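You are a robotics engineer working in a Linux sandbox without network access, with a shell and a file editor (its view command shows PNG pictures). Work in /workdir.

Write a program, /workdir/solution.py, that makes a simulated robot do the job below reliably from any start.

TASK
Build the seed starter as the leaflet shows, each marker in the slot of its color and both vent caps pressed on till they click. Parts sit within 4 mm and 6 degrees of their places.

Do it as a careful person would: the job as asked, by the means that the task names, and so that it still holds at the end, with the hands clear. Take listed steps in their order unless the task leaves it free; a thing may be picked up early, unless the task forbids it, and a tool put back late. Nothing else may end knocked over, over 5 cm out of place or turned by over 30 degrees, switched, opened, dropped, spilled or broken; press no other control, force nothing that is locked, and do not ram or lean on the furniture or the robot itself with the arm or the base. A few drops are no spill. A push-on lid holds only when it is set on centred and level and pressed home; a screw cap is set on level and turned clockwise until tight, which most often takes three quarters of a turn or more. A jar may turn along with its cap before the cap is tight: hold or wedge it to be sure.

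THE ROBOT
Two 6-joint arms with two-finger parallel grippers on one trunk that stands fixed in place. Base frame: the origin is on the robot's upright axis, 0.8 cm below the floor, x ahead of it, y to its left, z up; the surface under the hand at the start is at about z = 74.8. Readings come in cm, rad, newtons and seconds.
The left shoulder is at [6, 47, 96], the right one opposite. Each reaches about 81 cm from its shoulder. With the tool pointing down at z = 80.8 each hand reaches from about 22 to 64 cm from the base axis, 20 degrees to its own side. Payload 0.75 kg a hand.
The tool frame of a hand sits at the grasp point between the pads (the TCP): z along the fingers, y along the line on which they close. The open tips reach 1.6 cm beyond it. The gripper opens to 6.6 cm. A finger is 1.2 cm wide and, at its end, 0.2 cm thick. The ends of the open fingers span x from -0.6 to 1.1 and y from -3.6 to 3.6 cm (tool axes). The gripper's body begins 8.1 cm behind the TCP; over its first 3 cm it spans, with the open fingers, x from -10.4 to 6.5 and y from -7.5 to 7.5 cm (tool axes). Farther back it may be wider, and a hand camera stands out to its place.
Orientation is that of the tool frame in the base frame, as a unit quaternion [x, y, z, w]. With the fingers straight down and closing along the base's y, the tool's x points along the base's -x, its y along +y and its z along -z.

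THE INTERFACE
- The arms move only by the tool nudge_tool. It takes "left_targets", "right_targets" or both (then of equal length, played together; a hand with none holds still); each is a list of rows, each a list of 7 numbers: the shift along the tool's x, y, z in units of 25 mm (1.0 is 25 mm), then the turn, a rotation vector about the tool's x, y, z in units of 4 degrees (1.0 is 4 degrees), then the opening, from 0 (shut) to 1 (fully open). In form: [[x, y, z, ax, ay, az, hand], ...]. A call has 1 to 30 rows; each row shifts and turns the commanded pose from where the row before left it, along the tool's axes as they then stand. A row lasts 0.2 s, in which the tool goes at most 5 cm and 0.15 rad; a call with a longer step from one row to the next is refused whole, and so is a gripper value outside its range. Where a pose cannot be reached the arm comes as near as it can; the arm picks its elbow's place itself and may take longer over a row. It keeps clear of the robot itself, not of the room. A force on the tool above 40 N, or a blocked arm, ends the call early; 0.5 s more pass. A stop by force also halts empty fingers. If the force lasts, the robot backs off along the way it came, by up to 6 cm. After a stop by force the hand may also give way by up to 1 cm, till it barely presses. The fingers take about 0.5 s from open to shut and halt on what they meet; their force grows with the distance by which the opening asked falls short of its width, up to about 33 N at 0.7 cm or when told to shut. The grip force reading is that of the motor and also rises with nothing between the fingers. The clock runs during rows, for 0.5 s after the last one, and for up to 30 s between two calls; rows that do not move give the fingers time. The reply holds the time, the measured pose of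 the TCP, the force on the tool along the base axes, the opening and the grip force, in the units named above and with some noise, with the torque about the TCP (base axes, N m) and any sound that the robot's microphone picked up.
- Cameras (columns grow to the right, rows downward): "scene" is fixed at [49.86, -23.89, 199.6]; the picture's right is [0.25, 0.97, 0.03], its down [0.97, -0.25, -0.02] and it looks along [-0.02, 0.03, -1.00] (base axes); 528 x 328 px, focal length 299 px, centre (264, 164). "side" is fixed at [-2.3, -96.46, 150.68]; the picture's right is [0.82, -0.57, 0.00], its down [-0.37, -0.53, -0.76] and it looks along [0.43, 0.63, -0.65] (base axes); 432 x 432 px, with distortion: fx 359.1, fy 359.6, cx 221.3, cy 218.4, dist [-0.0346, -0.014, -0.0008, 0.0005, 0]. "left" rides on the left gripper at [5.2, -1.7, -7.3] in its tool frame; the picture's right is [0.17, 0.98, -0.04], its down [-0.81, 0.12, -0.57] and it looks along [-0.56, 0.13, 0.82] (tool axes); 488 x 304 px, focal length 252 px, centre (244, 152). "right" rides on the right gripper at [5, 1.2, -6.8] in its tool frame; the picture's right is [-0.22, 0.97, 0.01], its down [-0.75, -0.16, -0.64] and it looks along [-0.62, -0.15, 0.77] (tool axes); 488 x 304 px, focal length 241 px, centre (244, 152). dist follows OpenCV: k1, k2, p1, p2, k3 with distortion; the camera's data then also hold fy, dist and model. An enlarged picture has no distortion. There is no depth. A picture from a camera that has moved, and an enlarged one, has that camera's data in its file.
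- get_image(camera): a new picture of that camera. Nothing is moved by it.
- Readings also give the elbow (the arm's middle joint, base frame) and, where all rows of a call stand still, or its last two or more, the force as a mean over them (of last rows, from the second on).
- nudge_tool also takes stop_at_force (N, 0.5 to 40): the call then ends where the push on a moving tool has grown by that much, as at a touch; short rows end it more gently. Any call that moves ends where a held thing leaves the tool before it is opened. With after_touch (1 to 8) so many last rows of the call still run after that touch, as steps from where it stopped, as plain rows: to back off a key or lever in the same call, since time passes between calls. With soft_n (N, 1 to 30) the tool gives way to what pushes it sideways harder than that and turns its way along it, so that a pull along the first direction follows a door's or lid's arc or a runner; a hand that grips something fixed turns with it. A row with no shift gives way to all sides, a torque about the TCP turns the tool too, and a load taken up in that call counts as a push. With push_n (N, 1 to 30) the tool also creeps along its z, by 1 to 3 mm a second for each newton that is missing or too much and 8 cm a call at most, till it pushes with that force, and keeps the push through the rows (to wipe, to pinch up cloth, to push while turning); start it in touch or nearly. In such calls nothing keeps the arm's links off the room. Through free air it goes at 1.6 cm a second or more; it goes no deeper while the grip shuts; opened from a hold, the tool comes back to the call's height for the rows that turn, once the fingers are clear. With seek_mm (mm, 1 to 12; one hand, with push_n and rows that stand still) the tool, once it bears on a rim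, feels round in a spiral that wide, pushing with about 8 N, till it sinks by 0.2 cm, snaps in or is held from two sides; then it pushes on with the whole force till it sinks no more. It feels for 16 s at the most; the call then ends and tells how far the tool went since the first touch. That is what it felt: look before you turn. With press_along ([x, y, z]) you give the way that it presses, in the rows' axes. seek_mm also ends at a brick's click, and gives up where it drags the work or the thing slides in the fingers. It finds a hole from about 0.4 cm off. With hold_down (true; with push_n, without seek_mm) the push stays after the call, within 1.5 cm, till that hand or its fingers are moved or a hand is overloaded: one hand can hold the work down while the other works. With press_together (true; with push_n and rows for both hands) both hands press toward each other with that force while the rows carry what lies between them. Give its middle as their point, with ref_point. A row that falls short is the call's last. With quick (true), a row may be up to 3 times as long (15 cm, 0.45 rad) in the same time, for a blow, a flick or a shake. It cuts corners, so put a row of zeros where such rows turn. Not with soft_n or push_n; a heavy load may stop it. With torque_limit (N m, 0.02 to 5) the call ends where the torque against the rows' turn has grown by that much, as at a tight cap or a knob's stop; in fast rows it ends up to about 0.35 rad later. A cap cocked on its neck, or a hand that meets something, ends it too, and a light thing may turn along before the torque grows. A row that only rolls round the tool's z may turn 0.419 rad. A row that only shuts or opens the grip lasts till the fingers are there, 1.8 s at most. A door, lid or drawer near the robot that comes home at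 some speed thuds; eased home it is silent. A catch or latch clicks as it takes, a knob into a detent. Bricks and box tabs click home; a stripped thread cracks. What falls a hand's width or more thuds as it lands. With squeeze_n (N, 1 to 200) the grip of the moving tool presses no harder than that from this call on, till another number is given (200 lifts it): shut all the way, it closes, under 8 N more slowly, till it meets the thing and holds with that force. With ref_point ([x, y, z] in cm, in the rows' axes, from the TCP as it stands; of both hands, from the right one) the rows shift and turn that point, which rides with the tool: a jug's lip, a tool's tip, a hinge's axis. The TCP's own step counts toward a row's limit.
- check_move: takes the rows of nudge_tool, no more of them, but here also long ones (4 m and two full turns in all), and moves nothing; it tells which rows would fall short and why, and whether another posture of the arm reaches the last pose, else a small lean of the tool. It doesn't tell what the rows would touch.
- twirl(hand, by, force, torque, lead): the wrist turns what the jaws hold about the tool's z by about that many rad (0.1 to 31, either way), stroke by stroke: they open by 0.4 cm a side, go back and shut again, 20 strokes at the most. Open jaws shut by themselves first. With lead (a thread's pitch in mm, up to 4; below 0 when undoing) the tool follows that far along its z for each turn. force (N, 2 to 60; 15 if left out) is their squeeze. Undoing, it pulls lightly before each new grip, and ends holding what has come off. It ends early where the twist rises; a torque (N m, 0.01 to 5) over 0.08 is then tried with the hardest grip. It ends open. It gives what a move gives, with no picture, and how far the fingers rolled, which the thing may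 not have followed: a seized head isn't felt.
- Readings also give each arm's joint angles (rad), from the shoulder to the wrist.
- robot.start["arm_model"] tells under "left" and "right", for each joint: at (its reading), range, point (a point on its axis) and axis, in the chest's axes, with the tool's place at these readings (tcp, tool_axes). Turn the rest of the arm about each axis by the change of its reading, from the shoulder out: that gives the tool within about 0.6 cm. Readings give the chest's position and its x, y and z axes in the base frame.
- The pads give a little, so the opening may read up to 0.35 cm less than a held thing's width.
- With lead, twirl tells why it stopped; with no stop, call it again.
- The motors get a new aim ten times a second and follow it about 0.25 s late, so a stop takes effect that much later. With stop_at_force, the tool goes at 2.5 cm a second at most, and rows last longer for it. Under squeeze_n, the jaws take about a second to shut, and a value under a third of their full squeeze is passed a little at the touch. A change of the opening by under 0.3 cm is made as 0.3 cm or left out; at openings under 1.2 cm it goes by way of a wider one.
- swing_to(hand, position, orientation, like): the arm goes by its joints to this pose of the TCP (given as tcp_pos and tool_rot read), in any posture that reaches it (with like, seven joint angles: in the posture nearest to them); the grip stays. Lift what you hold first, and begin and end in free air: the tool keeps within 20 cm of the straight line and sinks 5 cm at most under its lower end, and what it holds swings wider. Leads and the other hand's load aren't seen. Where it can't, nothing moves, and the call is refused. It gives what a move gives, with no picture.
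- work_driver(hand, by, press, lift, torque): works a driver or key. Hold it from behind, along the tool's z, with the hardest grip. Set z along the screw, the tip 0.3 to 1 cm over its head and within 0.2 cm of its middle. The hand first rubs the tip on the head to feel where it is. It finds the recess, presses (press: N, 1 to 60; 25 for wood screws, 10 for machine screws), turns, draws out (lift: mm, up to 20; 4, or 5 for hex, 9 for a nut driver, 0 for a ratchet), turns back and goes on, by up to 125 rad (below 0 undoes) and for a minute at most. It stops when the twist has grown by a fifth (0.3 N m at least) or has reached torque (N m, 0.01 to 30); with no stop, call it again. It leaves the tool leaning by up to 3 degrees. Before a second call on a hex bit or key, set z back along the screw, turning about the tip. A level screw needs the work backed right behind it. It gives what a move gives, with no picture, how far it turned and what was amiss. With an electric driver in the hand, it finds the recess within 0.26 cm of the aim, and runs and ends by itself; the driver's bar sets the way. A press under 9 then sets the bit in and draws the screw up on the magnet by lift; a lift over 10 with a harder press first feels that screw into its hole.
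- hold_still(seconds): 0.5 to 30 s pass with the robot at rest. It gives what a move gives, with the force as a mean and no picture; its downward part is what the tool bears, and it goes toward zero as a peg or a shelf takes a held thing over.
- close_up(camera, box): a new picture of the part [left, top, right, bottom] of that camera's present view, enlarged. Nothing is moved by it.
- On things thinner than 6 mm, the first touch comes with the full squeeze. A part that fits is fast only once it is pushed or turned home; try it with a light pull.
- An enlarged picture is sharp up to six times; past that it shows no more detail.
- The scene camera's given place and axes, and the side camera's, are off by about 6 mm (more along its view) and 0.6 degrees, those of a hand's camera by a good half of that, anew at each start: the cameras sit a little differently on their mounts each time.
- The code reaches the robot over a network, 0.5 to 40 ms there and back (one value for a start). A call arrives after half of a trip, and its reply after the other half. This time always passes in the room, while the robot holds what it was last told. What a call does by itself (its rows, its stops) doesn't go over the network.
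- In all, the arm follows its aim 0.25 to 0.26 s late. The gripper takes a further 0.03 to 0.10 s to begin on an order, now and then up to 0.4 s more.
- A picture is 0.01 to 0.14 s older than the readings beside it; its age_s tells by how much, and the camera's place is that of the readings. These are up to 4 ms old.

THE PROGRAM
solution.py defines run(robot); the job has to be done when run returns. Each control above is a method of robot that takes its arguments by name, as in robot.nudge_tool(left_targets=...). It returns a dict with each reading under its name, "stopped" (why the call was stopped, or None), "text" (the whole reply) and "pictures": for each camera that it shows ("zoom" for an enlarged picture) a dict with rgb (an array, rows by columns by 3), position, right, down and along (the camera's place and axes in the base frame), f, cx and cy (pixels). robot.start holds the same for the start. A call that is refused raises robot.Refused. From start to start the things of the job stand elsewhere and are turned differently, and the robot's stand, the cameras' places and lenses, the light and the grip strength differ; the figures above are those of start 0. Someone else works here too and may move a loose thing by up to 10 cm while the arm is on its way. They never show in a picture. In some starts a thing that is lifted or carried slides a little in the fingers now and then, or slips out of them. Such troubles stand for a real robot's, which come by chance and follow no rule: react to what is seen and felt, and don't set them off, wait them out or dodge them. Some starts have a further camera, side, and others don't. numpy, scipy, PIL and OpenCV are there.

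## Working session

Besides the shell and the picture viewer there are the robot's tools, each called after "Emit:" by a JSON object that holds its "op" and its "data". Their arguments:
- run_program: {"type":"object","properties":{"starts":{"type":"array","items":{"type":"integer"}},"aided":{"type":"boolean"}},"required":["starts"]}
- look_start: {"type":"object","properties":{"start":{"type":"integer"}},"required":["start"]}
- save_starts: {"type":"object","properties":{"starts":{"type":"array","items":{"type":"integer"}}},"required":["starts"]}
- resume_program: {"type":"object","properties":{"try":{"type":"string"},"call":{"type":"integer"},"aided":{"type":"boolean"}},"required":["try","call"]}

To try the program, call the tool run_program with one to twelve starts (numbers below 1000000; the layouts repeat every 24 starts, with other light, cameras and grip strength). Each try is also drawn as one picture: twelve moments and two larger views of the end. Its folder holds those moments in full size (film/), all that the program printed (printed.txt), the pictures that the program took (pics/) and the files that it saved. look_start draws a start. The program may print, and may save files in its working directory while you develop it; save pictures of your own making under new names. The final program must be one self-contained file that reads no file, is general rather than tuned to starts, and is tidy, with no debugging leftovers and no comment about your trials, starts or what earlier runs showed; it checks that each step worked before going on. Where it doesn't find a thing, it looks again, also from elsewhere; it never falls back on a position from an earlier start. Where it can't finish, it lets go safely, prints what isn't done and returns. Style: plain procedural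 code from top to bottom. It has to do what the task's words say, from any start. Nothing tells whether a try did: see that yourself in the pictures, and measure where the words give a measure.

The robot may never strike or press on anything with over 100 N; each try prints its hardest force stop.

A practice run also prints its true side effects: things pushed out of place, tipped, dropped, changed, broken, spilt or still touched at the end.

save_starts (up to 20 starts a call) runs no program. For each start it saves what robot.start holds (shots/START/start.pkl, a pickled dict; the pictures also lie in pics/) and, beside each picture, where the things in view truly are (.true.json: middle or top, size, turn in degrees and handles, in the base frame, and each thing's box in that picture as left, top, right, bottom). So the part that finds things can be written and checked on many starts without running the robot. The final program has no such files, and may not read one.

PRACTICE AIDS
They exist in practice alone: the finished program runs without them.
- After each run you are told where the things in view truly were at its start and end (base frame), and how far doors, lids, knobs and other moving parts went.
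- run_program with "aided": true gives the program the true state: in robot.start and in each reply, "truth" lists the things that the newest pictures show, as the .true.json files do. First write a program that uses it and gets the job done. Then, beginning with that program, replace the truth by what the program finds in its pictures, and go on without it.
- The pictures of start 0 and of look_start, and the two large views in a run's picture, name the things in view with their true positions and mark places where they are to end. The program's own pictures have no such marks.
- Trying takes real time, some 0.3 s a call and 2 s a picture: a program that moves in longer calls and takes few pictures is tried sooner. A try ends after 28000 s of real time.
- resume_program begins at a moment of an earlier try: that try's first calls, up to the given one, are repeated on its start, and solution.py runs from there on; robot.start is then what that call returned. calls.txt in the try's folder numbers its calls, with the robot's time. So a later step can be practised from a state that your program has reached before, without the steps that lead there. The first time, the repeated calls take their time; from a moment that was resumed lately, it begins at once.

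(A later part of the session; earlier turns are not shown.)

Emit:
{"op": "run_program", "data": {"starts": [52,53,55,57,62,67]}}

```text
start 52: the program ran to its end; ended at 1315 s after 815 calls; force stops 0; side effects: none; picture: runs/034_start52/film.png
truly, at the start (base frame, cm): water reservoir middle [57.5, 1.1, 76.4], turned 16.0 degrees; deck leg middle [51.9, -28.4, 77.5], turned -155.0 degrees; deck leg middle [38.4, -20.6, 77.5], turned -106.0 degrees; deck leg middle [36.9, 5.2, 77.5], turned -89.0 degrees; deck leg middle [55.6, -32.1, 77.5], turned -20.0 degrees; pot deck middle [56.6, 48.1, 76.2], turned -179.0 degrees; sown pot middle [27.8, 49.6, 78.0], turned 53.0 degrees; tomato marker middle [43.9, -23.2, 78.5], turned -73.0 degrees; sown pot middle [32.5, 15.5, 78.0], turned 167.0 degrees; squash marker middle [40.3, -11.2, 78.5], turned -73.0 degrees; sown pot middle [40.1, 34.4, 78.0], turned -162.0 degrees; basil marker middle [42.7, -19.2, 78.5], turned -73.0 degrees; sown pot middle [31.7, 34.1, 78.0], turned -58.0 degrees; carrot marker middle [41.5, -15.2, 78.5], turned -73.0 degrees; sown pot middle [52.3, 19.9, 78.0], turned -97.0 degrees; radish marker middle [46.3, -31.2, 78.5], turned -73.0 degrees
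truly, at the end (base frame, cm): water reservoir middle [46.4, 5.7, 76.4], turned 61.0 degrees; deck leg middle [38.0, -1.9, 77.9], turned -143.0 degrees; deck leg middle [44.2, -5.4, 77.9], turned -108.0 degrees; deck leg middle [48.5, 16.9, 77.9], turned 0.0 degrees; deck leg middle [54.7, 13.3, 77.9], turned 82.0 degrees; pot deck middle [46.3, 5.7, 80.6], turned 60.0 degrees; sown pot middle [46.8, 13.4, 78.4], turned 51.0 degrees; tomato marker middle [36.5, 3.5, 82.6], turned -120.0 degrees; sown pot middle [49.5, 3.8, 78.4], turned -147.0 degrees; squash marker middle [39.9, 9.4, 82.6], turned -120.0 degrees; sown pot middle [43.2, 7.6, 78.4], turned -165.0 degrees; basil marker middle [43.3, 15.2, 82.6], turned 60.0 degrees; sown pot middle [39.8, 1.7, 78.4], turned -93.0 degrees; carrot marker middle [49.3, -3.9, 82.6], turned -120.0 degrees; sown pot middle [46.1, -1.9, 78.4], turned -129.0 degrees; radish marker middle [52.3, 2.2, 82.6], turned -120.0 degrees
The seed starter is built.

start 53: the program ran to its end; ended at 1123 s after 732 calls; force stops 0; side effects: none; picture: runs/034_start53/film.png
truly, at the start (base frame, cm): water reservoir middle [55.4, 5.5, 75.7], turned 171.0 degrees; deck leg middle [36.2, -2.2, 76.8], turned -118.0 degrees; deck leg middle [46.0, -32.6, 76.8], turned -29.0 degrees; deck leg middle [59.1, -7.7, 76.8], turned 10.0 degrees; deck leg middle [43.8, -39.0, 76.8], turned 162.0 degrees; pot deck middle [53.0, 37.2, 75.6], turned -63.0 degrees; sown pot middle [29.2, 19.3, 77.2], turned -125.0 degrees; tomato marker middle [47.7, -22.2, 77.7], turned -75.0 degrees; sown pot middle [34.3, 9.7, 77.2], turned 69.0 degrees; squash marker middle [44.6, -10.8, 77.7], turned -75.0 degrees; sown pot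 middle [25.5, 31.9, 77.2], turned 93.0 degrees; basil marker middle [49.5, -29.8, 77.7], turned -75.0 degrees; sown pot middle [39.9, 22.9, 77.2], turned -38.0 degrees; carrot marker middle [45.6, -14.6, 77.7], turned -75.0 degrees; sown pot middle [36.9, 34.3, 77.2], turned -94.0 degrees; radish marker middle [48.5, -26.0, 77.7], turned -75.0 degrees
truly, at the end (base frame, cm): water reservoir middle [40.8, 1.5, 75.7], turned -156.0 degrees; deck leg middle [51.4, 2.6, 77.1], turned -110.0 degrees; deck leg middle [33.0, -5.8, 77.1], turned -3.0 degrees; deck leg middle [48.6, 8.7, 77.1], turned 33.0 degrees; deck leg middle [30.2, 0.4, 77.1], turned 177.0 degrees; pot deck middle [40.8, 1.6, 79.7], turned 24.0 degrees; sown pot middle [42.3, -1.5, 77.6], turned -147.0 degrees; tomato marker middle [32.2, 5.3, 81.5], turned -156.0 degrees; sown pot middle [36.5, -4.0, 77.6], turned 51.0 degrees; squash marker middle [38.0, 7.9, 81.5], turned -156.0 degrees; sown pot middle [39.5, 4.8, 77.6], turned 69.0 degrees; basil marker middle [43.7, 10.5, 81.5], turned 24.0 degrees; sown pot middle [48.1, 1.1, 77.6], turned -57.0 degrees; carrot marker middle [37.8, -7.0, 81.5], turned -156.0 degrees; sown pot middle [45.3, 7.3, 77.6], turned -98.0 degrees; radish marker middle [43.7, -4.7, 81.5], turned 24.0 degrees
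The seed starter is built.

start 55: the program ran to its end; ended at 1360 s after 898 calls; force stops 0; side effects: none; picture: runs/034_start55/film.png
truly, at the start (base frame, cm): water reservoir middle [52.9, 4.1, 74.8], turned -90.0 degrees; deck leg middle [39.4, -19.2, 76.0], turned 117.0 degrees; deck leg middle [36.0, 5.1, 76.0], turned -166.0 degrees; deck leg middle [55.8, -36.5, 76.0], turned 68.0 degrees; deck leg middle [55.9, -22.7, 76.0], turned -45.0 degrees; pot deck middle [63.4, 39.0, 74.6], turned 94.0 degrees; sown pot middle [38.4, 12.5, 76.5], turned 94.0 degrees; tomato marker middle [44.3, -27.3, 77.0], turned -98.0 degrees; sown pot middle [42.0, 44.2, 76.5], turned -40.0 degrees; squash marker middle [45.9, -14.7, 77.0], turned -98.0 degrees; sown pot middle [32.5, 46.8, 76.5], turned 127.0 degrees; basil marker middle [42.8, -35.7, 77.0], turned -98.0 degrees; sown pot middle [45.2, 22.0, 76.5], turned -147.0 degrees; carrot marker middle [45.4, -18.9, 77.0], turned -98.0 degrees; sown pot middle [68.9, 11.7, 76.5], turned 131.0 degrees; radish marker middle [43.4, -31.5, 77.0], turned -98.0 degrees
truly, at the end (base frame, cm): water reservoir middle [40.2, 2.7, 74.8], turned -90.0 degrees; deck leg middle [43.7, -8.2, 76.4], turned 171.0 degrees; deck leg middle [43.9, 13.7, 76.4], turned 171.0 degrees; deck leg middle [36.5, -8.1, 76.4], turned 135.0 degrees; deck leg middle [36.6, 13.7, 76.4], turned 46.0 degrees; pot deck middle [40.3, 2.9, 79.1], turned 90.0 degrees; sown pot middle [36.6, 9.9, 76.9], turned 80.0 degrees; tomato marker middle [33.2, -3.9, 81.1], turned -90.0 degrees; sown pot middle [43.9, 9.9, 76.9], turned -64.0 degrees; squash marker middle [33.2, 3.0, 81.1], turned -90.0 degrees; sown pot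 middle [36.6, 3.0, 76.9], turned -27.0 degrees; basil marker middle [33.3, 9.8, 81.1], turned -90.0 degrees; sown pot middle [36.6, -3.8, 76.9], turned -153.0 degrees; carrot marker middle [47.7, -4.1, 81.1], turned -90.0 degrees; sown pot middle [43.9, -3.9, 76.9], turned 135.0 degrees; radish marker middle [58.2, -3.2, 73.5], turned 35.0 degrees
The seed starter is built.

start 57: the program ran to its end; ended at 1211 s after 784 calls; force stops 0; side effects: none; picture: runs/034_start57/film.png
truly, at the start (base frame, cm): water reservoir middle [47.6, 3.0, 76.3], turned -86.0 degrees; deck leg middle [56.2, -13.7, 77.4], turned 132.0 degrees; deck leg middle [37.0, -15.0, 77.4], turned 42.0 degrees; deck leg middle [35.8, -41.0, 77.4], turned -75.0 degrees; deck leg middle [65.5, -13.5, 77.4], turned -98.0 degrees; pot deck middle [50.6, 46.3, 76.1], turned 88.0 degrees; sown pot middle [29.9, 34.6, 77.9], turned -52.0 degrees; tomato marker middle [43.7, -32.3, 78.4], turned -89.0 degrees; sown pot middle [64.4, 23.1, 77.9], turned 136.0 degrees; squash marker middle [43.6, -19.5, 78.4], turned -89.0 degrees; sown pot middle [31.8, 18.8, 77.9], turned 7.0 degrees; basil marker middle [43.5, -40.8, 78.4], turned -89.0 degrees; sown pot middle [43.8, 24.6, 77.9], turned 79.0 degrees; carrot marker middle [43.6, -23.7, 78.4], turned -89.0 degrees; sown pot middle [66.1, 2.4, 77.9], turned 167.0 degrees; radish marker middle [43.5, -36.6, 78.4], turned -89.0 degrees
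truly, at the end (base frame, cm): water reservoir middle [41.0, 0.5, 76.3], turned -97.0 degrees; deck leg middle [38.7, 11.8, 77.8], turned 160.0 degrees; deck leg middle [36.0, -10.0, 77.8], turned 39.0 degrees; deck leg middle [43.3, -10.9, 77.8], turned -159.0 degrees; deck leg middle [46.0, 10.9, 77.8], turned -69.0 degrees; pot deck middle [41.0, 0.5, 80.5], turned -97.0 degrees; sown pot middle [38.2, 7.9, 78.3], turned -65.0 degrees; tomato marker middle [48.9, 6.6, 82.6], turned 83.0 degrees; sown pot middle [36.4, -5.9, 78.3], turned 110.0 degrees; squash marker middle [48.1, -0.3, 82.6], turned 83.0 degrees; sown pot middle [45.7, 7.0, 78.3], turned 20.0 degrees; basil marker middle [47.2, -7.2, 82.6], turned -97.0 degrees; sown pot middle [44.6, 0.1, 78.3], turned 74.0 degrees; carrot marker middle [34.4, 8.4, 82.6], turned -97.0 degrees; sown pot middle [44.0, -7.0, 78.4], turned 146.0 degrees; radish marker middle [33.5, 1.5, 82.6], turned -97.0 degrees
The seed starter is built.

start 62: the program ran to its end; ended at 1356 s after 833 calls; force stops 0; side effects: none; picture: runs/034_start62/film.png
truly, at the start (base frame, cm): water reservoir middle [45.9, -15.8, 75.7], turned -108.0 degrees; deck leg middle [28.1, -35.1, 76.8], turned -130.0 degrees; deck leg middle [45.5, -35.9, 76.8], turned -46.0 degrees; deck leg middle [55.5, -36.8, 76.8], turned 128.0 degrees; deck leg middle [31.6, -12.5, 76.8], turned 128.0 degrees; pot deck middle [61.3, 12.9, 75.5], turned -104.0 degrees; sown pot middle [42.7, 8.3, 77.3], turned 96.0 degrees; tomato marker middle [34.1, -43.4, 77.8], turned -114.0 degrees; sown pot middle [40.0, 22.2, 77.3], turned -98.0 degrees; squash marker middle [39.4, -31.7, 77.8], turned -114.0 degrees; sown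 pot middle [40.8, 33.0, 77.3], turned -75.0 degrees; basil marker middle [30.6, -51.3, 77.8], turned -114.0 degrees; sown pot middle [60.4, 34.0, 77.3], turned 77.0 degrees; carrot marker middle [37.6, -35.6, 77.8], turned -114.0 degrees; sown pot middle [41.9, 15.7, 77.3], turned -113.0 degrees; radish marker middle [32.4, -47.3, 77.8], turned -114.0 degrees
truly, at the end (base frame, cm): water reservoir middle [40.4, -9.2, 75.7], turned -111.0 degrees; deck leg middle [39.9, -20.8, 77.2], turned -138.0 degrees; deck leg middle [47.7, -0.2, 77.2], turned 23.0 degrees; deck leg middle [40.9, 2.4, 77.2], turned 6.0 degrees; deck leg middle [33.0, -18.2, 77.2], turned 150.0 degrees; pot deck middle [40.5, -9.1, 80.0], turned -111.0 degrees; sown pot middle [41.5, -17.0, 77.7], turned 42.0 degrees; tomato marker middle [49.6, -5.2, 82.0], turned -111.0 degrees; sown pot middle [39.7, -1.3, 77.7], turned -120.0 degrees; squash marker middle [47.5, -11.9, 82.0], turned -111.0 degrees; sown pot middle [44.0, -10.4, 77.7], turned -120.0 degrees; basil marker middle [44.6, -18.2, 82.0], turned -111.0 degrees; sown pot middle [46.5, -3.9, 77.7], turned 50.0 degrees; carrot marker middle [35.9, 0.1, 82.0], turned -111.0 degrees; sown pot middle [37.0, -7.8, 77.7], turned -120.0 degrees; radish marker middle [33.8, -6.6, 82.0], turned -111.0 degrees
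The seed starter is built.

start 67: the program ran to its end; ended at 1226 s after 802 calls; force stops 0; side effects: none; picture: runs/034_start67/film.png
truly, at the start (base frame, cm): water reservoir middle [55.8, -21.8, 75.6], turned 75.0 degrees; deck leg middle [43.7, -36.0, 76.7], turned 59.0 degrees; deck leg middle [28.3, -38.5, 76.7], turned -168.0 degrees; deck leg middle [31.1, -66.4, 76.7], turned -159.0 degrees; deck leg middle [22.8, -52.4, 76.7], turned -123.0 degrees; pot deck middle [72.0, 15.2, 75.4], turned -75.0 degrees; sown pot middle [41.1, 2.3, 77.2], turned 87.0 degrees; tomato marker middle [36.1, -46.3, 77.7], turned -90.0 degrees; sown pot middle [44.1, 11.5, 77.2], turned -44.0 degrees; squash marker middle [36.0, -33.7, 77.7], turned -90.0 degrees; sown pot middle [57.7, -0.6, 77.2], turned -57.0 degrees; basil marker middle [35.9, -54.7, 77.7], turned -90.0 degrees; sown pot middle [49.6, 4.5, 77.2], turned 66.0 degrees; carrot marker middle [36.0, -37.9, 77.7], turned -90.0 degrees; sown pot middle [50.8, 30.4, 77.2], turned 55.0 degrees; radish marker middle [35.8, -50.5, 77.7], turned -90.0 degrees
truly, at the end (base frame, cm): water reservoir middle [44.4, -14.3, 75.6], turned 41.0 degrees; deck leg middle [55.0, -10.0, 77.1], turned 123.0 degrees; deck leg middle [33.9, -18.7, 77.1], turned -147.0 degrees; deck leg middle [38.6, -24.1, 77.1], turned -166.0 degrees; deck leg middle [50.2, -4.5, 77.1], turned 69.0 degrees; pot deck middle [44.5, -14.2, 79.8], turned -139.0 degrees; sown pot middle [46.9, -17.0, 77.6], turned 31.0 degrees; tomato marker middle [54.5, -15.4, 81.8], turned 41.0 degrees; sown pot middle [41.8, -21.4, 77.6], turned -94.0 degrees; squash marker middle [49.3, -19.9, 81.8], turned -139.0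 degrees; sown pot middle [37.0, -15.9, 77.6], turned -117.0 degrees; basil marker middle [44.2, -24.3, 81.8], turned 41.0 degrees; sown pot middle [52.0, -12.5, 77.6], turned 104.0 degrees; carrot marker middle [45.0, -4.5, 81.8], turned -139.0 degrees; sown pot middle [47.2, -7.1, 77.6], turned -4.0 degrees; radish marker middle [39.5, -8.7, 81.8], turned 41.0 degrees
The seed starter is built.
```

```bash
cd /workdir && ./s 034; grep -n "marker" runs/034_start55/trace.txt | head -40
```

```text
52: | | | potL> potL> legL> capR> capL> resL> | legR> legR.f legR.ff legL.f legL. | decL. | potL. potL. potL. potL. potL. potL. | bluR.[unseated@483].... limRss. pinRs. yelRs. oraR. redRs. | domR> | domR.fs | capR..p(snap)p capL..ppp(snap)p 1407s The seed starter is built.
53: | | | potL> legR> capR> resL> | legR.f legR.f legR. legR.f | decL. | potL. potL. potL. potL. potL. potL. | limR.. yelRs.. bluR. redR. pinRss. oraR. | domR.f | capR.f.pp(snap)p capR.f.pp(snap)p 1366s The seed starter is built.
55: | | | | potL> legR> capR> capR> resR> | legR.f legR.f legR.f legR. | decL. | potL. potL. potL. potL. potL. potL. | bluR.. pinRs[nohome@548]...[unseated@592]s..(thud) limR. oraRss. redRs. yelRs. | domR.f | capR.f[reach@827][nohome@843].pp(snap)p capR..p(snap)p 1606s The seed starter is built.
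57: | | | capR> resR> | legR.f legR.f legR.ff legR.f | decL. | potL.[place!@292] | potR.f potL. potL. potL. potL[PICK!@393] | potL. potL. | redRs. yelRs. oraR. limR.. pinR. bluR. | domR> | domRs.f | capR..pp(snap)p capR..p(snap)p 1330s The seed starter is built.
62: | | | legR> capR> resR> | resR> | resR> | legR.f[reach@199] legR.f legR.ff legR.fffs[nohome@284].f | decL. | potL. potL. potL[SLIP@400] | potR. potL. potL. potL. | redR. limR. pinR. bluRs.. yelR. oraR. | domR.f | capR.f.pp(snap)p capRs.ff.f.p(snap)p 1601s The seed starter is built.
67: | | | | capR> capR> resR> | legR.f legR.f legR. legR.ff | decL> | decL> | decL. | potR. potR. potR. potR. potL. potL. | redR. bluR. oraR. pinRs. yelR. limR. | domR.fs.f | capR.f.pp(snap)p capR.(snap)f.p 1423s The seed starter is built.
```

View /workdir/runs/034_start55/film.png

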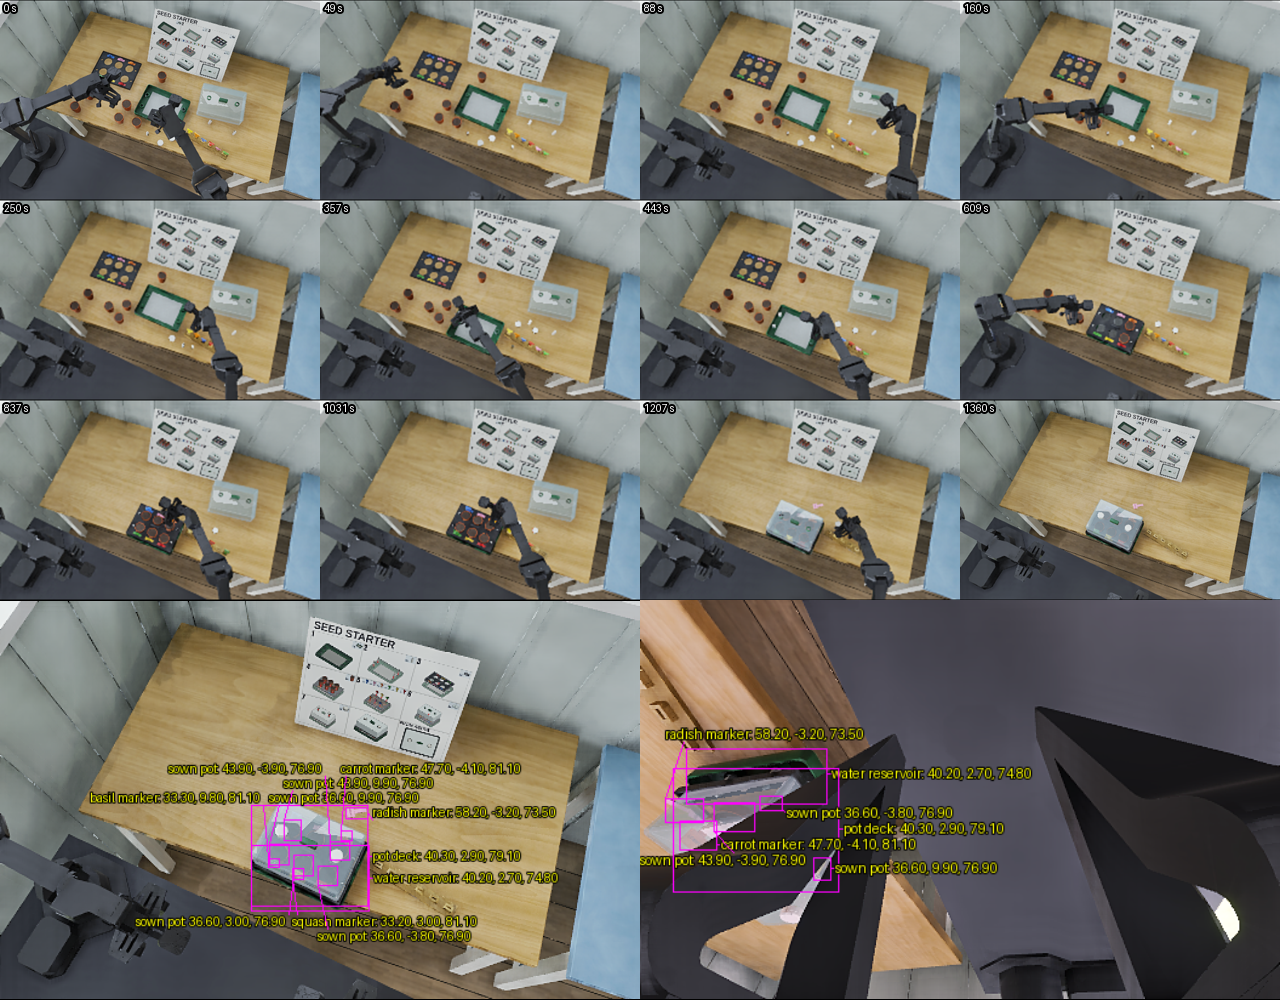

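```bash
cd /workdir && W=150 ./t 034_55 'pink' 75
```

```text
523 PICK pink right [43 -32] lean .38 w .30 to 4
529 picked width .17
531 fit#285 SLID .54 22 [-1.65 -.11 .31] [-1 2.8 -.2]
534 fit#289 load .56 71 [-.1 -.04 .01] [-.2 1 -.2]
534 fit#305 spot_host .73 226 [-.14 -.28 -.16] [0 -.1 3]
534 fit#306 hand .98 60 [.09 .01 .02] [0 0 0]
548 NOT HOMED 11 [.07 -.06 .6]
553 fit#307 load .66 90 [.09 .04 -.03] [.5 -1.3 -.1]
553 fit#323 spot_host .73 193 [-.05 -.1 -.13] [.1 .3 .8]
553 fit#324 hand .96 72 [.04 .05 0] [0 0 -.1]
562 pecks 6 bite [.26 -.05 .22] [-7 -8 7]
567 fit#325 load .72 98 [-.03 -.02 -.02] [-.4 .5 -1.4]
567 fit#341 spot_host .80 227 [.09 .1 -.2] [0 .1 -.4]
567 fit#342 hand 1.00 76 [.03 .01 .02] [0 0 -.1]
577 pecks 7 bite [.28 -.21 .26] [-5 -6 7]
582 fit#343 load .72 102 [-.1 -.02 -.01] [-.5 1.4 -1]
582 fit#359 spot_host .79 209 [.04 -.11 -.22] [0 .2 .1]
582 fit#360 hand .99 76 [.01 .03 .02] [0 0 -.1]
589 pecks 4 bite [.08 -.15 -.26] [-4 -4 2]
590 down [.22 -.37 .35] [1 0 6]
592 fit#361 load .75 89 [-.17 -.06 .01] [-.8 2.1 -.1]
592 fit#362 spot_host .73 193 [0 0 -.17] [.1 0 .1]
592 fit#363 hand .78 45 [.12 0 .05] [0 0 .1]
592 fit#364 hand .77 23 [0 0 0] [0 0 0]
592 seated False
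597 fit#374 SLID .77 108 [-.37 .02 .01] [.3 4.4 .2]
597 fit#381 spot_host .81 196 [-.07 .05 -.13] [.1 .2 .2]
597 fit#382 hand .97 57 [.05 .05 .02] [0 0 -.1]
608 pecks 8 bite [.19 -.1 .26] [-7 -8 8]
613 fit#383 load .76 105 [.06 .02 0] [.2 -.7 -.4]
613 fit#399 spot_host .81 162 [-.04 .05 -.22] [0 .2 -.2]
613 fit#400 hand .96 53 [.07 .02 .04] [0 0 -.1]
621 pecks 5 bite [-.07 .05 -.47] [-6 -6 4]
622 down [.14 -.24 .34] [1 0 6]
624 fit#401 load .68 85 [-.08 -.03 -.01] [-.5 1 -.3]
624 fit#402 spot_host .76 176 [-.06 -.16 -.13] [.2 .4 .2]
624 fit#403 hand .81 46 [.11 0 .04] [0 0 0]
624 fit#404 hand .50 15 [0 0 0] [0 0 0]
624 seated [.1 -.2 .25 -.02 .01 -.02]
627 TEXT heard: thud
629 fit#405 confirm .15 4 [-.01 .07 -.03] [-.4 .1 .3]
629 fit#406 confirm .15 4 [-.05 .06 -.03] [-.4 0 .4]
629 fit#407 confirm .15 4 [-.05 -.15 .01] [.2 -.1 .1]
629 fit#408 confirm .06 2 [.17 .16 .3] [.2 .4 .2]
629 fit#409 spot_host .87 124 [.04 .16 -.2] [.1 -.1 -.7]
631 fit#410 confirm .19 4 [-.03 .09 -.01] [-.1 -.4 .4]
631 fit#411 confirm .35 7 [0 -.3 -.21] [.6 0 -.4]
631 fit#412 confirm .30 6 [-.03 .02 -.08] [0 .3 -.3]
631 fit#413 confirm .20 4 [-.06 -.14 -.19] [.5 -.3 .3]
631 fit#414 spot_host .82 55 [.1 .14 -.14] [.2 0 -1.2]
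633 fit#415 confirm .47 8 [0 -.13 -.08] [.4 -.2 .5]
633 fit#416 confirm .42 8 [.08 -.14 .04] [.9 .1 2.3]
633 fit#417 confirm .32 6 [.08 -.23 .06] [.2 .2 -.6]
633 fit#418 confirm .29 5 [-.01 .1 -.05] [.9 .1 2]
633 fit#419 spot_host .86 56 [-.28 .05 -.04] [.3 -.4 -.3]
633 confirm .60 [.64 -.56 .43] .02
635 fit#420 confirm .11 3 [.04 .21 -.01] [-1 .2 -.4]
635 fit#421 confirm .24 7 [0 .3 .01] [-2.5 .2 2.6]
635 fit#422 confirm .43 12 [-.03 .06 .02] [-1.7 .1 2.8]
635 fit#423 confirm .14 4 [-.02 -.15 .01] [.2 0 .1]
635 fit#424 spot_host .86 134 [.04 .17 -.16] [.1 0 -.7]
635 confirm .60 [.21 .41 .07] .07
635 place ok
635 PICK lime right [43 -36] lean .25 w .30 to 2
643 picked width .20
645 fit#425 load .91 30 [.11 .03 0] [.2 -.8 0]
648 fit#441 load 1.00 94 [.03 .01 -.02] [.2 -.6 -.1]
648 fit#457 spot_host .71 209 [.18 .1 -.28] [.5 -.2 -.8]
648 fit#458 hand 1.00 108 [.01 -.02 .02] [0 0 0]
654 pecks 3 bite [.07 -.03 -.34] [-5 -11 1]
655 down [.2 -.07 -.08] [4 7 5]
657 fit#459 load .77 59 [-.19 .01 -.01] [.1 2.4 0]
657 fit#460 spot_host .70 215 [.11 .06 -.23] [.3 .1 -.7]
657 fit#461 hand .98 62 [-.04 -.01 0] [0 0 .1]
657 fit#462 hand .39 13 [0 0 0] [0 0 0]
```

```bash
cd /workdir && cat src/c_vision.py src/g_look.py
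```

```text
# ---------------------------------------------------------------- fitting shapes to pictures

SHARP_EDGE = 0.06


def make_picture(data):
    u, _, vt = np.linalg.svd(np.column_stack([data["right"], data["down"], data["along"]]))
    place = pose(data["position"])
    place[:3, :3] = u @ vt
    rgb = np.asarray(data["rgb"], np.float32)
    hue = colour_space(cv2.GaussianBlur(rgb, (0, 0), 0.7))
    return {"rgb": rgb, "hue": hue, "tones": {"any": hue}, "screens": [],
            "f": data["f"], "centre": np.array([data["cx"], data["cy"]]) - 0.5, "read": place, "place": place}


def colour_space(rgb):
    """Red against green, yellow against blue, and a little lightness, all in logarithms."""
    return np.log(np.asarray(rgb, np.float32) + 12) @ np.float32([[1, 0.4, 0.15], [-1, 0.4, 0.15], [0, -0.8, 0.15]])


def likeness(picture, tone):
    if tone not in picture["tones"]:
        colour, weight = TONES[tone]
        gloom = (tone == "pale") * (2.0 - picture["hue"][..., 2]).clip(0)
        picture["tones"][tone] = -size((picture["hue"] - colour_space(colour)) * np.float32([1, 1, weight])) - gloom
    return picture["tones"][tone]


def project(picture, points):
    seen = carry(inv(picture["place"]), points)
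    return picture["centre"] + picture["f"] * seen[..., :2] / np.maximum(seen[..., 2:], 0.3)


def ray_hit(picture, pixels, height):
    rays = np.insert((np.asarray(pixels, float) - picture["centre"]) / picture["f"], 2, 1, axis=-1) @ picture["place"][:3, :3].T
    return picture["place"][:3, 3] + rays * (height - picture["place"][2, 3]) / rays[..., 2:]


def sample(image, pixels):
    pixels = pixels.astype(np.float32)
    return cv2.remap(image, pixels[..., 0], pixels[..., 1], cv2.INTER_LINEAR, borderMode=cv2.BORDER_REPLICATE)


def within(picture, pixels, margin=3):
    return ((pixels > margin) & (pixels < np.array(picture["rgb"].shape[1::-1]) - 1 - margin)).all(-1)


def silhouette(picture, T, corners):
    """Outline of a convex piece: its corners in order, their pixels, and the outward normals of its sides."""
    corners = corners[carry(inv(picture["place"]) @ T, corners)[:, 2] > 0.8]
    if len(corners) < 3:
        return None
    pixels = project(picture, carry(T, corners))
    order = cv2.convexHull(pixels.astype(np.float32), returnPoints=False)[:, 0]
    sides = np.roll(pixels[order], -1, 0) - pixels[order]
    return corners[order], pixels[order], unit(sides[:, ::-1] * [1, -1])


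def outside(outline, pixels):
    return (pixels @ outline[2].T - (outline[1] * outline[2]).sum(1)).max(-1)


def hide(picture, shape, T):
    """Note that this shape stands in front of whatever else is sought in the picture."""
    picture["screens"] += filter(None, (silhouette(picture, T, part["corners"]) for part in shape))


def trace(picture, shape, T, spacing=5.0):
    """Points along the visible edges of a shape: place in the shape, pixel, outward normal, index of the piece."""
    outlines = [silhouette(picture, T, part["corners"]) for part in shape]
    eye = carry(inv(T), picture["place"][:3, 3])
    found = [(np.zeros((0, 3)), np.zeros((0, 2)), np.zeros((0, 2)), np.zeros(0, int))]
    for index, (part, outline) in enumerate(zip(shape, outlines)):
        if outline is None or part["tone"] is None:
            continue
        corners, pixels, normals = outline
        run = np.r_[0, np.cumsum(np.linalg.norm(np.roll(pixels, -1, 0) - pixels, axis=1))]
        count = int(np.clip(run[-1] / spacing, 10, 400))
        at = np.interp((np.arange(count) + 0.5) / count * run[-1], run, np.arange(len(run)))
        side = np.minimum(at.astype(int), len(corners) - 1)
        points = corners[side] + (np.roll(corners, -1, 0) - corners)[side] * (at - side)[:, None]
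        pixels = project(picture, carry(T, points))
        keep = within(picture, pixels)
        if not keep.any():
            continue
        for other, cover in zip(shape, outlines):
            if other is not part and cover is not None and other["rank"] >= max(part["rank"], 1) and not other["through"]:
                if other["facing"] is None or (eye - other["corners"][0]) @ other["facing"] > 0:
                    keep &= outside(cover, pixels) > 0.7
        if part["through"] and outlines[index + part["through"]] is not None:
            keep &= outside(outlines[index + part["through"]], pixels) < 0.2
        for screen in picture["screens"]:
            keep &= outside(screen, pixels) > picture["f"] / 100
        found.append((points[keep], pixels[keep], normals[side][keep], np.full(keep.sum(), index)))
    return [np.concatenate(column) for column in zip(*found)]


def find_edges(picture, shape, pixels, normals, pieces, reach):
    """How far out along each normal the piece's tone ends, and how sharply."""
    steps = np.arange(-reach - 2.5, reach + 2.6, 0.5)
    lines = pixels[:, None] + steps[:, None] * normals[:, None]
    tones = np.array([part["tone"] for part in shape])[pieces]
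    fall = np.zeros((len(lines), len(steps) - 10), np.float32)
    for tone in set(tones):
        profile = sample(likeness(picture, tone), lines[tones == tone])
        drop = profile[:, 2:-8] - profile[:, 8:-2]
        fall[tones == tone] = size(drop) if tone == "any" else drop
    best = np.argmax(np.sqrt(np.maximum(fall, 0)) * np.exp(-0.4 * (steps[5:-5] / reach) ** 2), axis=1)
    rows, near = np.arange(len(best)), best[:, None] + np.arange(11)
    colours = sample(picture["rgb"], lines[rows[:, None], near])
    change = (np.diff(colours, axis=1) * unit(colours[:, 8] - colours[:, 2])[:, None]).sum(-1).clip(1e-3) ** 2
    return (change * (steps[near[:, :-1]] + 0.25)).sum(1) / change.sum(1), fall[rows, best]


def fit(pictures, shape, T, slack, reaches=(6, 3, 2), guess=None):
    """Pull a shape's edges onto the pictures. slack: how far it may be from guess, along and about its own axes."""
    guess = T if guess is None else guess
    prior = np.diag(np.array(slack, float) ** -2)
    result = {"pose": T, "share": 0.0, "count": 0, "weight": np.zeros((6, 6)), "contrast": 0.0}
    for reach in reaches:
        slopes, gaps, widths, falls = [], [], [], []
        for picture in pictures:
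            points, pixels, normals, pieces = trace(picture, shape, T)
            if len(points):
                view = inv(picture["place"]) @ T
                seen = carry(view, points)
                zoom = picture["f"] / seen[:, 2]
                gap, fall = find_edges(picture, shape, pixels, normals, pieces, round(reach * max(1, np.median(zoom) / 35)))
                push = np.c_[normals, -(normals * seen[:, :2]).sum(1) / seen[:, 2]] * zoom[:, None] @ view[:3, :3]
                slopes.append(np.c_[push, np.cross(points, push)])
                gaps.append(gap), widths.append(0.4 + 0.012 * zoom), falls.append(fall)
        if sum(map(len, gaps)) < 8:
            return dict(result, share=0.0, count=0, contrast=0.0)
        slopes, gaps, widths, falls = map(np.concatenate, (slopes, gaps, widths, falls))
        sharp = np.clip(falls / SHARP_EDGE - 0.5, 0, 1)
        step = np.zeros(6)
        for loose in (reach, reach / 2, reach / 3, reach / 4):
            miss = (gaps - slopes @ step) / widths
            trust = sharp / (1 + (miss / max(1.0, loose)) ** 2) ** 1.5 / widths ** 2
            trust *= min(0.5, 40 / (sharp.sum() + 1))
            weight = slopes.T @ (slopes * trust[:, None])
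            step = np.linalg.solve(weight + prior, slopes.T @ (trust * gaps) + prior @ twist(inv(T) @ guess))
        T = T @ pose(step[:3], step[3:])
        matched = (abs(miss) < 2) & (falls > SHARP_EDGE)
        result = {"pose": T, "share": matched.mean(), "count": matched.sum(), "weight": weight, "contrast": np.sqrt(falls[matched]).sum() / max(len(falls), 20)}
    return result


def search(picture, shape, T, radius, turns=(0.0,), axis=2):
    """Coarse search: slide the shape by up to radius across one of its axes and try some turns about that axis."""
    view = inv(picture["place"]) @ T
    points = trace(picture, shape, T, 12)[0]
    middle = points.mean(0) if len(points) else shape[0]["corners"].mean(0)
    zoom = picture["f"] / np.linalg.norm(carry(view, middle))
    count = int(np.clip(radius * zoom / 1.5, 2, 14))
    blur = max(1, round(0.6 * radius * zoom / count))
    grid = np.mgrid[-count:count + 1, -count:count + 1].reshape(2, -1).T / count
    grid = grid[(grid ** 2).sum(1) < 1.1]
    shifts = np.insert(grid * radius, axis, 0, axis=1) @ T[:3, :3].T
    slopes = {}
    for tone in {part["tone"] for part in shape} - {None}:
        if (tone, blur) not in picture["tones"]:
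            soft = np.atleast_3d(cv2.GaussianBlur(likeness(picture, tone), (0, 0), blur))
            slope = np.stack(np.gradient(soft, axis=(1, 0)), -1) * np.float32(-2.5 * blur)
            picture["tones"][tone, blur] = np.take_along_axis(slope, size(slope).argmax(-1)[..., None, None], 2)[:, :, 0] if tone == "any" else slope[:, :, 0]
        slopes[tone] = picture["tones"][tone, blur]
    best, best_score = T, 0.0
    for turn in turns:
        turned = T @ swivel(turn, axis)
        points, _, normals, pieces = trace(picture, shape, turned, 12)
        if len(points) < 6:
            continue
        pixels = project(picture, carry(turned, points)[:, None] + shifts)
        tones = np.array([part["tone"] for part in shape])[pieces]
        fall = np.zeros(pixels.shape[:2])
        for tone in set(tones):
            fall[tones == tone] = (sample(slopes[tone], pixels[tones == tone]) * normals[tones == tone, None]).sum(-1)
        fall[tones == "any"] = abs(fall[tones == "any"])
        score = (fall / (abs(fall) + 0.15) * within(picture, pixels)).mean(0) * (1 - 0.15 * (grid ** 2).sum(1))
        if score.max() > best_score:
            best, best_score = pose(shifts[score.argmax()]) @ turned, score.max()
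    return best


def locate(pictures, shape, T, slack, radius=0.0, turns=(0.0,), axis=2, pivot=None):
    """Find a shape near the pose T. Search and slack go by the axes of the pivot, which is T if left out."""
    pivot = T if pivot is None else pivot
    local = inv(pivot) @ T
    shape = moved(shape, local)
    start = search(pictures[0], shape, pivot, radius, turns, axis) if radius else pivot
    found = fit(pictures, shape, start, slack, guess=pivot)
    return dict(found, pose=found["pose"] @ local)


def locate_marker(picture, shape, T, slack, radius):
    """A standing marker shows edge-on and faintly: go by how its colour differs from the background, and try many starts."""
    tone, rgb = shape[0]["tone"], cv2.GaussianBlur(picture["rgb"], (0, 0), 0.7)
    change = TONES[tone][0] - np.median(rgb[:len(rgb) // 3], axis=(0, 1))
    picture = dict(picture, tones={tone: rgb @ np.float32(unit(change - change.mean()) / 100)})
    starts = [T @ flat(x, y, 0) for x in radius * np.linspace(-0.8, 0.8, 5) for y in np.arange(-radius, radius + 0.1, 0.25)]
    return max((fit([picture], shape, start, slack, guess=T) for start in starts), key=lambda found: found["contrast"])


# ---------------------------------------------------------------- looking

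AMOUNTS = {"leg": 4, "pot": 6, "cap": 2}
LARGE = ("reservoir", "deck", "dome")


def close_up(world, camera, picture, pixel, zoom):
    span = np.array(picture["rgb"].shape[1::-1]) / zoom
    corner = np.clip(pixel - span / 2, 0, span * (zoom - 1))
    reply = world["robot"].close_up(camera=camera, box=[*corner.tolist(), *(corner + span).tolist()])
    return dict(make_picture(reply["pictures"]["zoom"]), place=picture["place"])


def overview(world):
    """A sharp picture of the whole table from above, with both arms out of the way."""
    for arm in world["arms"]:
        park(world, arm)
    scene = world["scene"]
    zoom = DOTS * (scene["place"][2, 3] - world["table"]) / scene["f"]
    stride = 0.98 * np.array(scene["rgb"].shape[1::-1]) / zoom
    ground = np.insert(CORNER + np.mgrid[2:EXTENT[0] - 6:2, 2:EXTENT[1] - 2:2].reshape(2, -1).T, 2, world["table"], axis=1)
    pixels = project(scene, ground)
    pixels = pixels[within(scene, pixels, 0)]
    cells = np.unique((pixels - pixels.min(0)) // stride, axis=0)
    view = top_view([close_up(world, "scene", scene, pixels.min(0) + (cell + 0.5) * stride, zoom) for cell in cells], world["table"])
    contrast_maps(view)
    return view


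def built_on(world, host):
    """Everything that is built into a part, directly or not."""
    return [thing for child in world["things"] if child.get("host") is host for thing in [child] + built_on(world, child)]


def showing(world, thing):
    """The shape of what shows of a part that is in its seat."""
    sunk = SEATS[thing["kind"]][3] if thing["kind"] in ("leg", "pot", "marker") else 0
    return above(shape_of(world, thing), sunk * world["scale"])


def with_pots(world, host):
    """The shape of a part with the pots that are in it, which sit true enough to go by."""
    pots = [pot for pot in all_of(world, "pot") if pot.get("host") is host]
    return shape_of(world, host) + [part for pot in pots for part in moved(shape_of(world, pot)[1:], pot["seat"])]


def hide_built(world, picture, host):
    for thing in built_on(world, host):
        if thing["kind"] != "pot":
            hide(picture, showing(world, thing), pose_of(thing))


def forget(world, thing):
    world["things"] = [other for other in world["things"] if other is not thing]


def uncovered(world, view, things=None):
    mask = np.zeros(view["rgb"].shape[:2], np.uint8)
    for thing in world["things"] if things is None else things:
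        mask |= covered(view, [np.vstack(LUMPS[thing["kind"]]) * world["scale"]], pose_of(thing))
    return cv2.dilate(mask, np.ones((5, 5))) == 0


def recheck(world, view, thing, radius=0.8):
    """Look from above for a thing near where it is believed to be."""
    T = pose_of(thing)
    upright = thing["kind"] not in LARGE and tilt_of(T) < 0.5
    view = dict(view, screens=list(view["screens"]))
    if radius < 2:
        hide_built(world, view, thing)
    found = locate([view], with_pots(world, thing), T, (radius, radius, 0.002, 0.002, 0.002, 0.002 if upright else radius / 8), radius,
                   (0.0,) if upright else np.arange(-2 * round(radius), 2 * round(radius) + 1) * 0.03, pivot=pose(T[:3, 3]))
    if found["share"] > 0.45:
        put(thing, found["pose"])
    return found["share"] > 0.45


def find_stack(world, view):
    """Look for what has been built so far by its topmost large part. Tells whether it is seen."""
    stack = [thing for thing in all_of(world, *LARGE) if thing.get("host") or built_on(world, thing)]
    top = max(stack, key=lambda thing: LARGE.index(thing["kind"]), default=None)
    return not top or recheck(world, view, top) or bool(view["screens"]) or recheck(world, view, top, 3) or recheck(world, view, top, 12)


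def survey_large(world, view):
    for thing in loose(world, *LARGE):
        found = thing.get("fallen") and find_fallen(world, view, thing)
        if found:
            thing["pose"] = raised(found["pose"], max(0, world["table"] - lumps_of(world, found | {"kind": thing["kind"]})[0][:, 2].min()))
            hide(view, shape_of(world, thing), thing["pose"])
        elif thing.get("fallen") or not (built_on(world, thing) or recheck(world, view, thing)):
            forget(world, thing)
    world["stack seen"] = find_stack(world, view)
    view["screens"] = []
    for kind in LARGE:
        if not all_of(world, kind):
            found = find_dome(world, view, uncovered(world, view)) if kind == "dome" else find_frame(world, view, {"kind": kind})
            if found:
                world["things"].append({"kind": kind, "pose": found["pose"]})


def find_strays(world, view, kinds, image, radius):
    """Look for small things in the open seats and on top of the large parts."""
    finds = []
    free = uncovered(world, view, [thing for thing in all_of(world, *AMOUNTS) if thing["kind"] != "leg"])
    for perch in all_of(world, *LARGE):
        if not any(thing["kind"] in LARGE for thing in built_on(world, perch)):
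            lump = lumps_of(world, perch)[0]
            finds += find_small(world, view, (covered(view, [lump], np.eye(4)) > 0) & (free | (perch["kind"] == "dome")), image, kinds, radius, lump[:, 2].max())
    for kind in kinds:
        for host, number in itertools.product(all_of(world, SEATS[kind][0]), open_seats(world, kind)):
            T = pose_of(host) @ seat_poses(world, kind)[number]
            if locate([view], showing(world, {"kind": kind})[kind == "pot":], T, (0.15, 0.15, 0.05, 0.002, 0.002, 0.002))["share"] > 0.65:
                finds = [found for found in finds if size((found["pose"] - T)[:2, 3]) > 2] + [{"kind": kind, "pose": T, "score": 0.7, "fallen": True}]
    return [found for found in finds if all(size((found["pose"] - pose_of(thing))[:3, 3]) > 1.5 for thing in all_of(world, found["kind"]))]


def survey_small(world, view, free, kinds, image, radius):
    """Look for missing things of these kinds. They may be hidden where they were; a place where a hand has looked in vain counts for less."""
    finds = []
    for thing in loose(world, *kinds):
        if thing.get("fallen") or not recheck(world, view, thing):
            forget(world, thing)
            hidden = cv2.mean(np.uint8(uncovered(world, view)), covered(view, lumps_of(world, thing), np.eye(4)))[0] < 0.75
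            finds += [dict(thing, score=0.7)] * (hidden and not thing.get("fallen"))
    lacking = [kind for kind in kinds if len(all_of(world, kind)) < AMOUNTS[kind]]
    if lacking:
        finds += find_small(world, view, free & uncovered(world, view), image, lacking, radius)
        finds += find_strays(world, view, set(lacking) & world["dropped"], image, radius) if set(lacking) & world["dropped"] else []
        finds.sort(key=lambda found: -found["score"] * 0.6 ** sum(size((found["pose"] - T)[:3, 3]) < 1.5 for T in world["vacant"]))
    for kind in lacking:
        world["things"] += [found for found in finds if found["kind"] == kind][:AMOUNTS[kind] - len(all_of(world, kind))]


def survey_markers(world, view, free):
    """If one of the markers that should still be in the rack is missing, find the rack anew."""
    colours, racks = world["racked"], all_of(world, "rack")
    known = [marker for marker in all_of(world, "marker") if marker["colour"] in colours]
    if len(known) < len(colours):
        others = [thing for thing in world["things"] if thing["kind"] != "rack" and thing.get("colour") not in colours]
        yaws = [yaw_of(racks[0]["pose"])] if racks and len(colours) < 3 else np.arange(0, np.pi, 0.025)
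        found = find_rack(world, view, free & uncovered(world, view, others), colours, yaws)
        if found:
            world["things"] = others + [{"kind": "rack", "pose": found[0]}] + [
                {"kind": "marker", "colour": colour, "pose": found[0] @ sized(world, flat((holder - 2.5) * RACK_PITCH, 0, RACK_FLOOR))}
                for colour, holder in found[1].items()]


def survey(world, view=None):
    """Bring the places of all things up to date, and look for those that are missing."""
    view = view or overview(world)
    survey_large(world, view)
    free = view["table"].copy()
    leaflet = find_leaflet(world, view, free & uncovered(world, view))
    if leaflet is not None:
        free &= covered(view, [leaflet], np.eye(4)) == 0
    free &= cv2.blur(np.float32(view["plain"]), (121, 121)) > 0.2
    survey_small(world, view, free, ["pot"], view["clay"], 2.5)
    survey_markers(world, view, free)
    survey_small(world, view, free, ["leg", "cap"], view["pale"], 1.2)
    map_room(world, leaflet)


def look_down(world, arm, point):
    """An enlarged picture by the scene camera around a point at which this arm works."""
    scene = world["scene"]
    picture = close_up(world, "scene", scene, project(scene, point), len(scene["rgb"]) * size(point - scene["place"][:3, 3]) / scene["f"] / 36)
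    elbow = pose(arm["shoulder"]) @ swivel(arm["q"][0]) @ swivel(arm["q"][1], 1) @ pose(arm["links"][0] * UP)
    hide(picture, [piece(block(3.5, 3.5, [-arm["links"][0], 4]), None)], elbow)
    hide(picture, [piece(block(3.5, 3.5, [-4, arm["links"][1] + 4]), None)], elbow @ swivel(arm["q"][2], 1))
    hide(picture, [piece(HAND_BODY, None)] + finger_shape(arm["width"], 7.5), tool_at(arm))
    return picture


def mount_camera(arm):
    """Learn how the camera sits on the hand from where the fingers show in its picture."""
    data = arm["robot"].start["pictures"][arm["side"]]
    picture = make_picture(dict(data, rgb=np.maximum(data["rgb"], 0.55 * np.percentile(data["rgb"], 80))))
    arm["bracket"] = picture["place"] = inv(forward(arm, arm["q"])) @ picture["read"]
    finds = [fit([picture], finger_shape(arm["width"]), pose(shift), (0.4, 0.4, 0.4, 0.006, 0.006, 0.006), (12, 6, 3, 2), np.eye(4))
             for shift in itertools.product((-0.5, 0, 0.5), repeat=3)]
    arm["mount"] = inv(max(finds, key=lambda found: found["count"] * found["share"])["pose"]) @ arm["bracket"]
    arm["view"] = dict(picture, place=arm["mount"])


def look(world, arm, detail=None):
    """A picture by a hand's camera and, around a point of interest, an enlarged one."""
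    pictures = [make_picture(world["robot"].get_image(camera=arm["side"])["pictures"][arm["side"]])]
    arm["q"] = inverse(arm, pictures[0]["read"] @ inv(arm["bracket"]))
    pictures[0]["place"] = tool_at(arm) @ arm["mount"]
    if detail is not None:
        pictures.append(close_up(world, arm["side"], pictures[0], project(pictures[0], detail), 2.5))
    for picture in pictures:
        hide(picture, finger_shape(jaw_width(arm), 7.5), tool_at(arm))
    return pictures
```

```bash
cd /workdir && python3 dev/show.py 034_55 591 592 623 624 629 635 && cat dev/show.py | head -30
```

```text
"""show.py RUN fit... : draws the fits (prior green, result magenta, screens cyan); 'p12' is a plain picture"""
from dims import *
def load(run):
    run=glob.glob(f'/workdir/runs/{run}')[0];return run,pickle.load(open(run+'/log.pkl','rb'))
def picof(run,L,i,**k):
    d=dict(list(L['log'][i-1]['r']['pictures'].values())[0])
    ids=[j+1 for j,c in enumerate(L['log']) if c.get('r',{}).get('pictures')]
    fs=sorted((f for f in glob.glob(run+'/pics/*.png') if not os.path.basename(f).startswith('000')),key=lambda f:int(os.path.basename(f).split('_')[0]))
    d['rgb']=np.array(Image.open(fs[ids.index(i)-len(ids)]).convert('RGB'));return dict(make_picture(d),**k)
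def picsof(run,L,f):return [picof(run,L,p['id'],place=p['place'],screens=p['screens']) for p in f['pics']]
def paintfit(p,shape,T0,T1,k=1):
    im=cv2.resize(p['rgb'].astype(np.uint8),None,fx=k,fy=k,interpolation=cv2.INTER_CUBIC)
    for s in p['screens']:cv2.polylines(im,[np.int32(((s[1]+.5)*k).clip(-3000,3000))],True,(0,255,255),1)
    for T,c,sp in((T0,(255,255,0),9),(T1,(255,0,255),3)):
        for q in trace(p,shape,T,sp/k)[1]:
            u,v=((q+.5)*k-.5).round().astype(int);im[v:v+1+(sp>5),u:u+1+(sp>5)]=c
    return im
def sheet(ims,cols=3,out='/workdir/pics/a.png'):
    h,w=np.max([i.shape[:2] for i in ims],0);cols=min(cols,len(ims));S=np.zeros((h*-(-len(ims)//cols),w*cols,3),np.uint8)
    for n,i in enumerate(ims):S[n//cols*h:,n%cols*w:][:i.shape[0],:i.shape[1]]=i
    Image.fromarray(S).save(out)
def worldof(L,n=-1):
    w=pickle.loads(L['worlds'][n][1]);w['scene']=dict(make_picture(L['start']['pictures']['scene']),place=w['eye']);w['reserved']=np.zeros(MAP_CELLS,np.uint8);return w
if __name__=='__main__':
    ims=[]
    for a in sys.argv[1:]:
        if '_' in a:run,L=load(a.replace('_','_start'));continue
        if a[0]=='p':new=[picof(run,L,int(a[1:]))['rgb'].astype(np.uint8)]
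        else:
            f=L['fits'][int(a.rstrip('zw'))];ps=picsof(run,L,f);ps=ps[-1:] if a[-1]=='z' else ps[:1] if a[-1]=='w' else ps
```

View /workdir/pics/a.png

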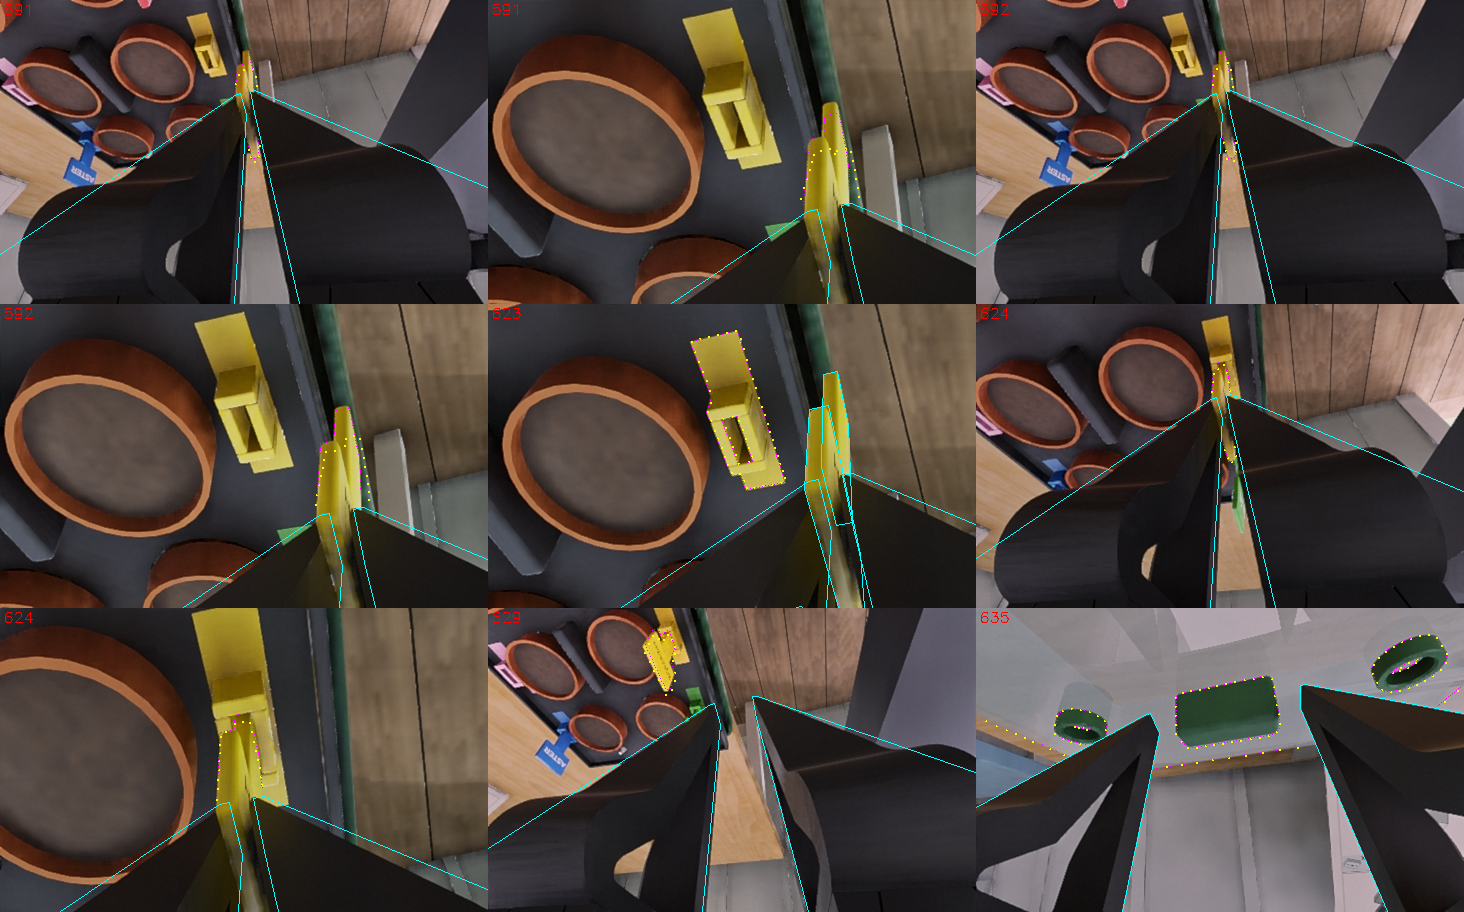

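```bash
cd /workdir && python3 dev/show.py 034_55 343z 360 361z 364 383z 400 401z 404 409
```

```text
(no output)
```

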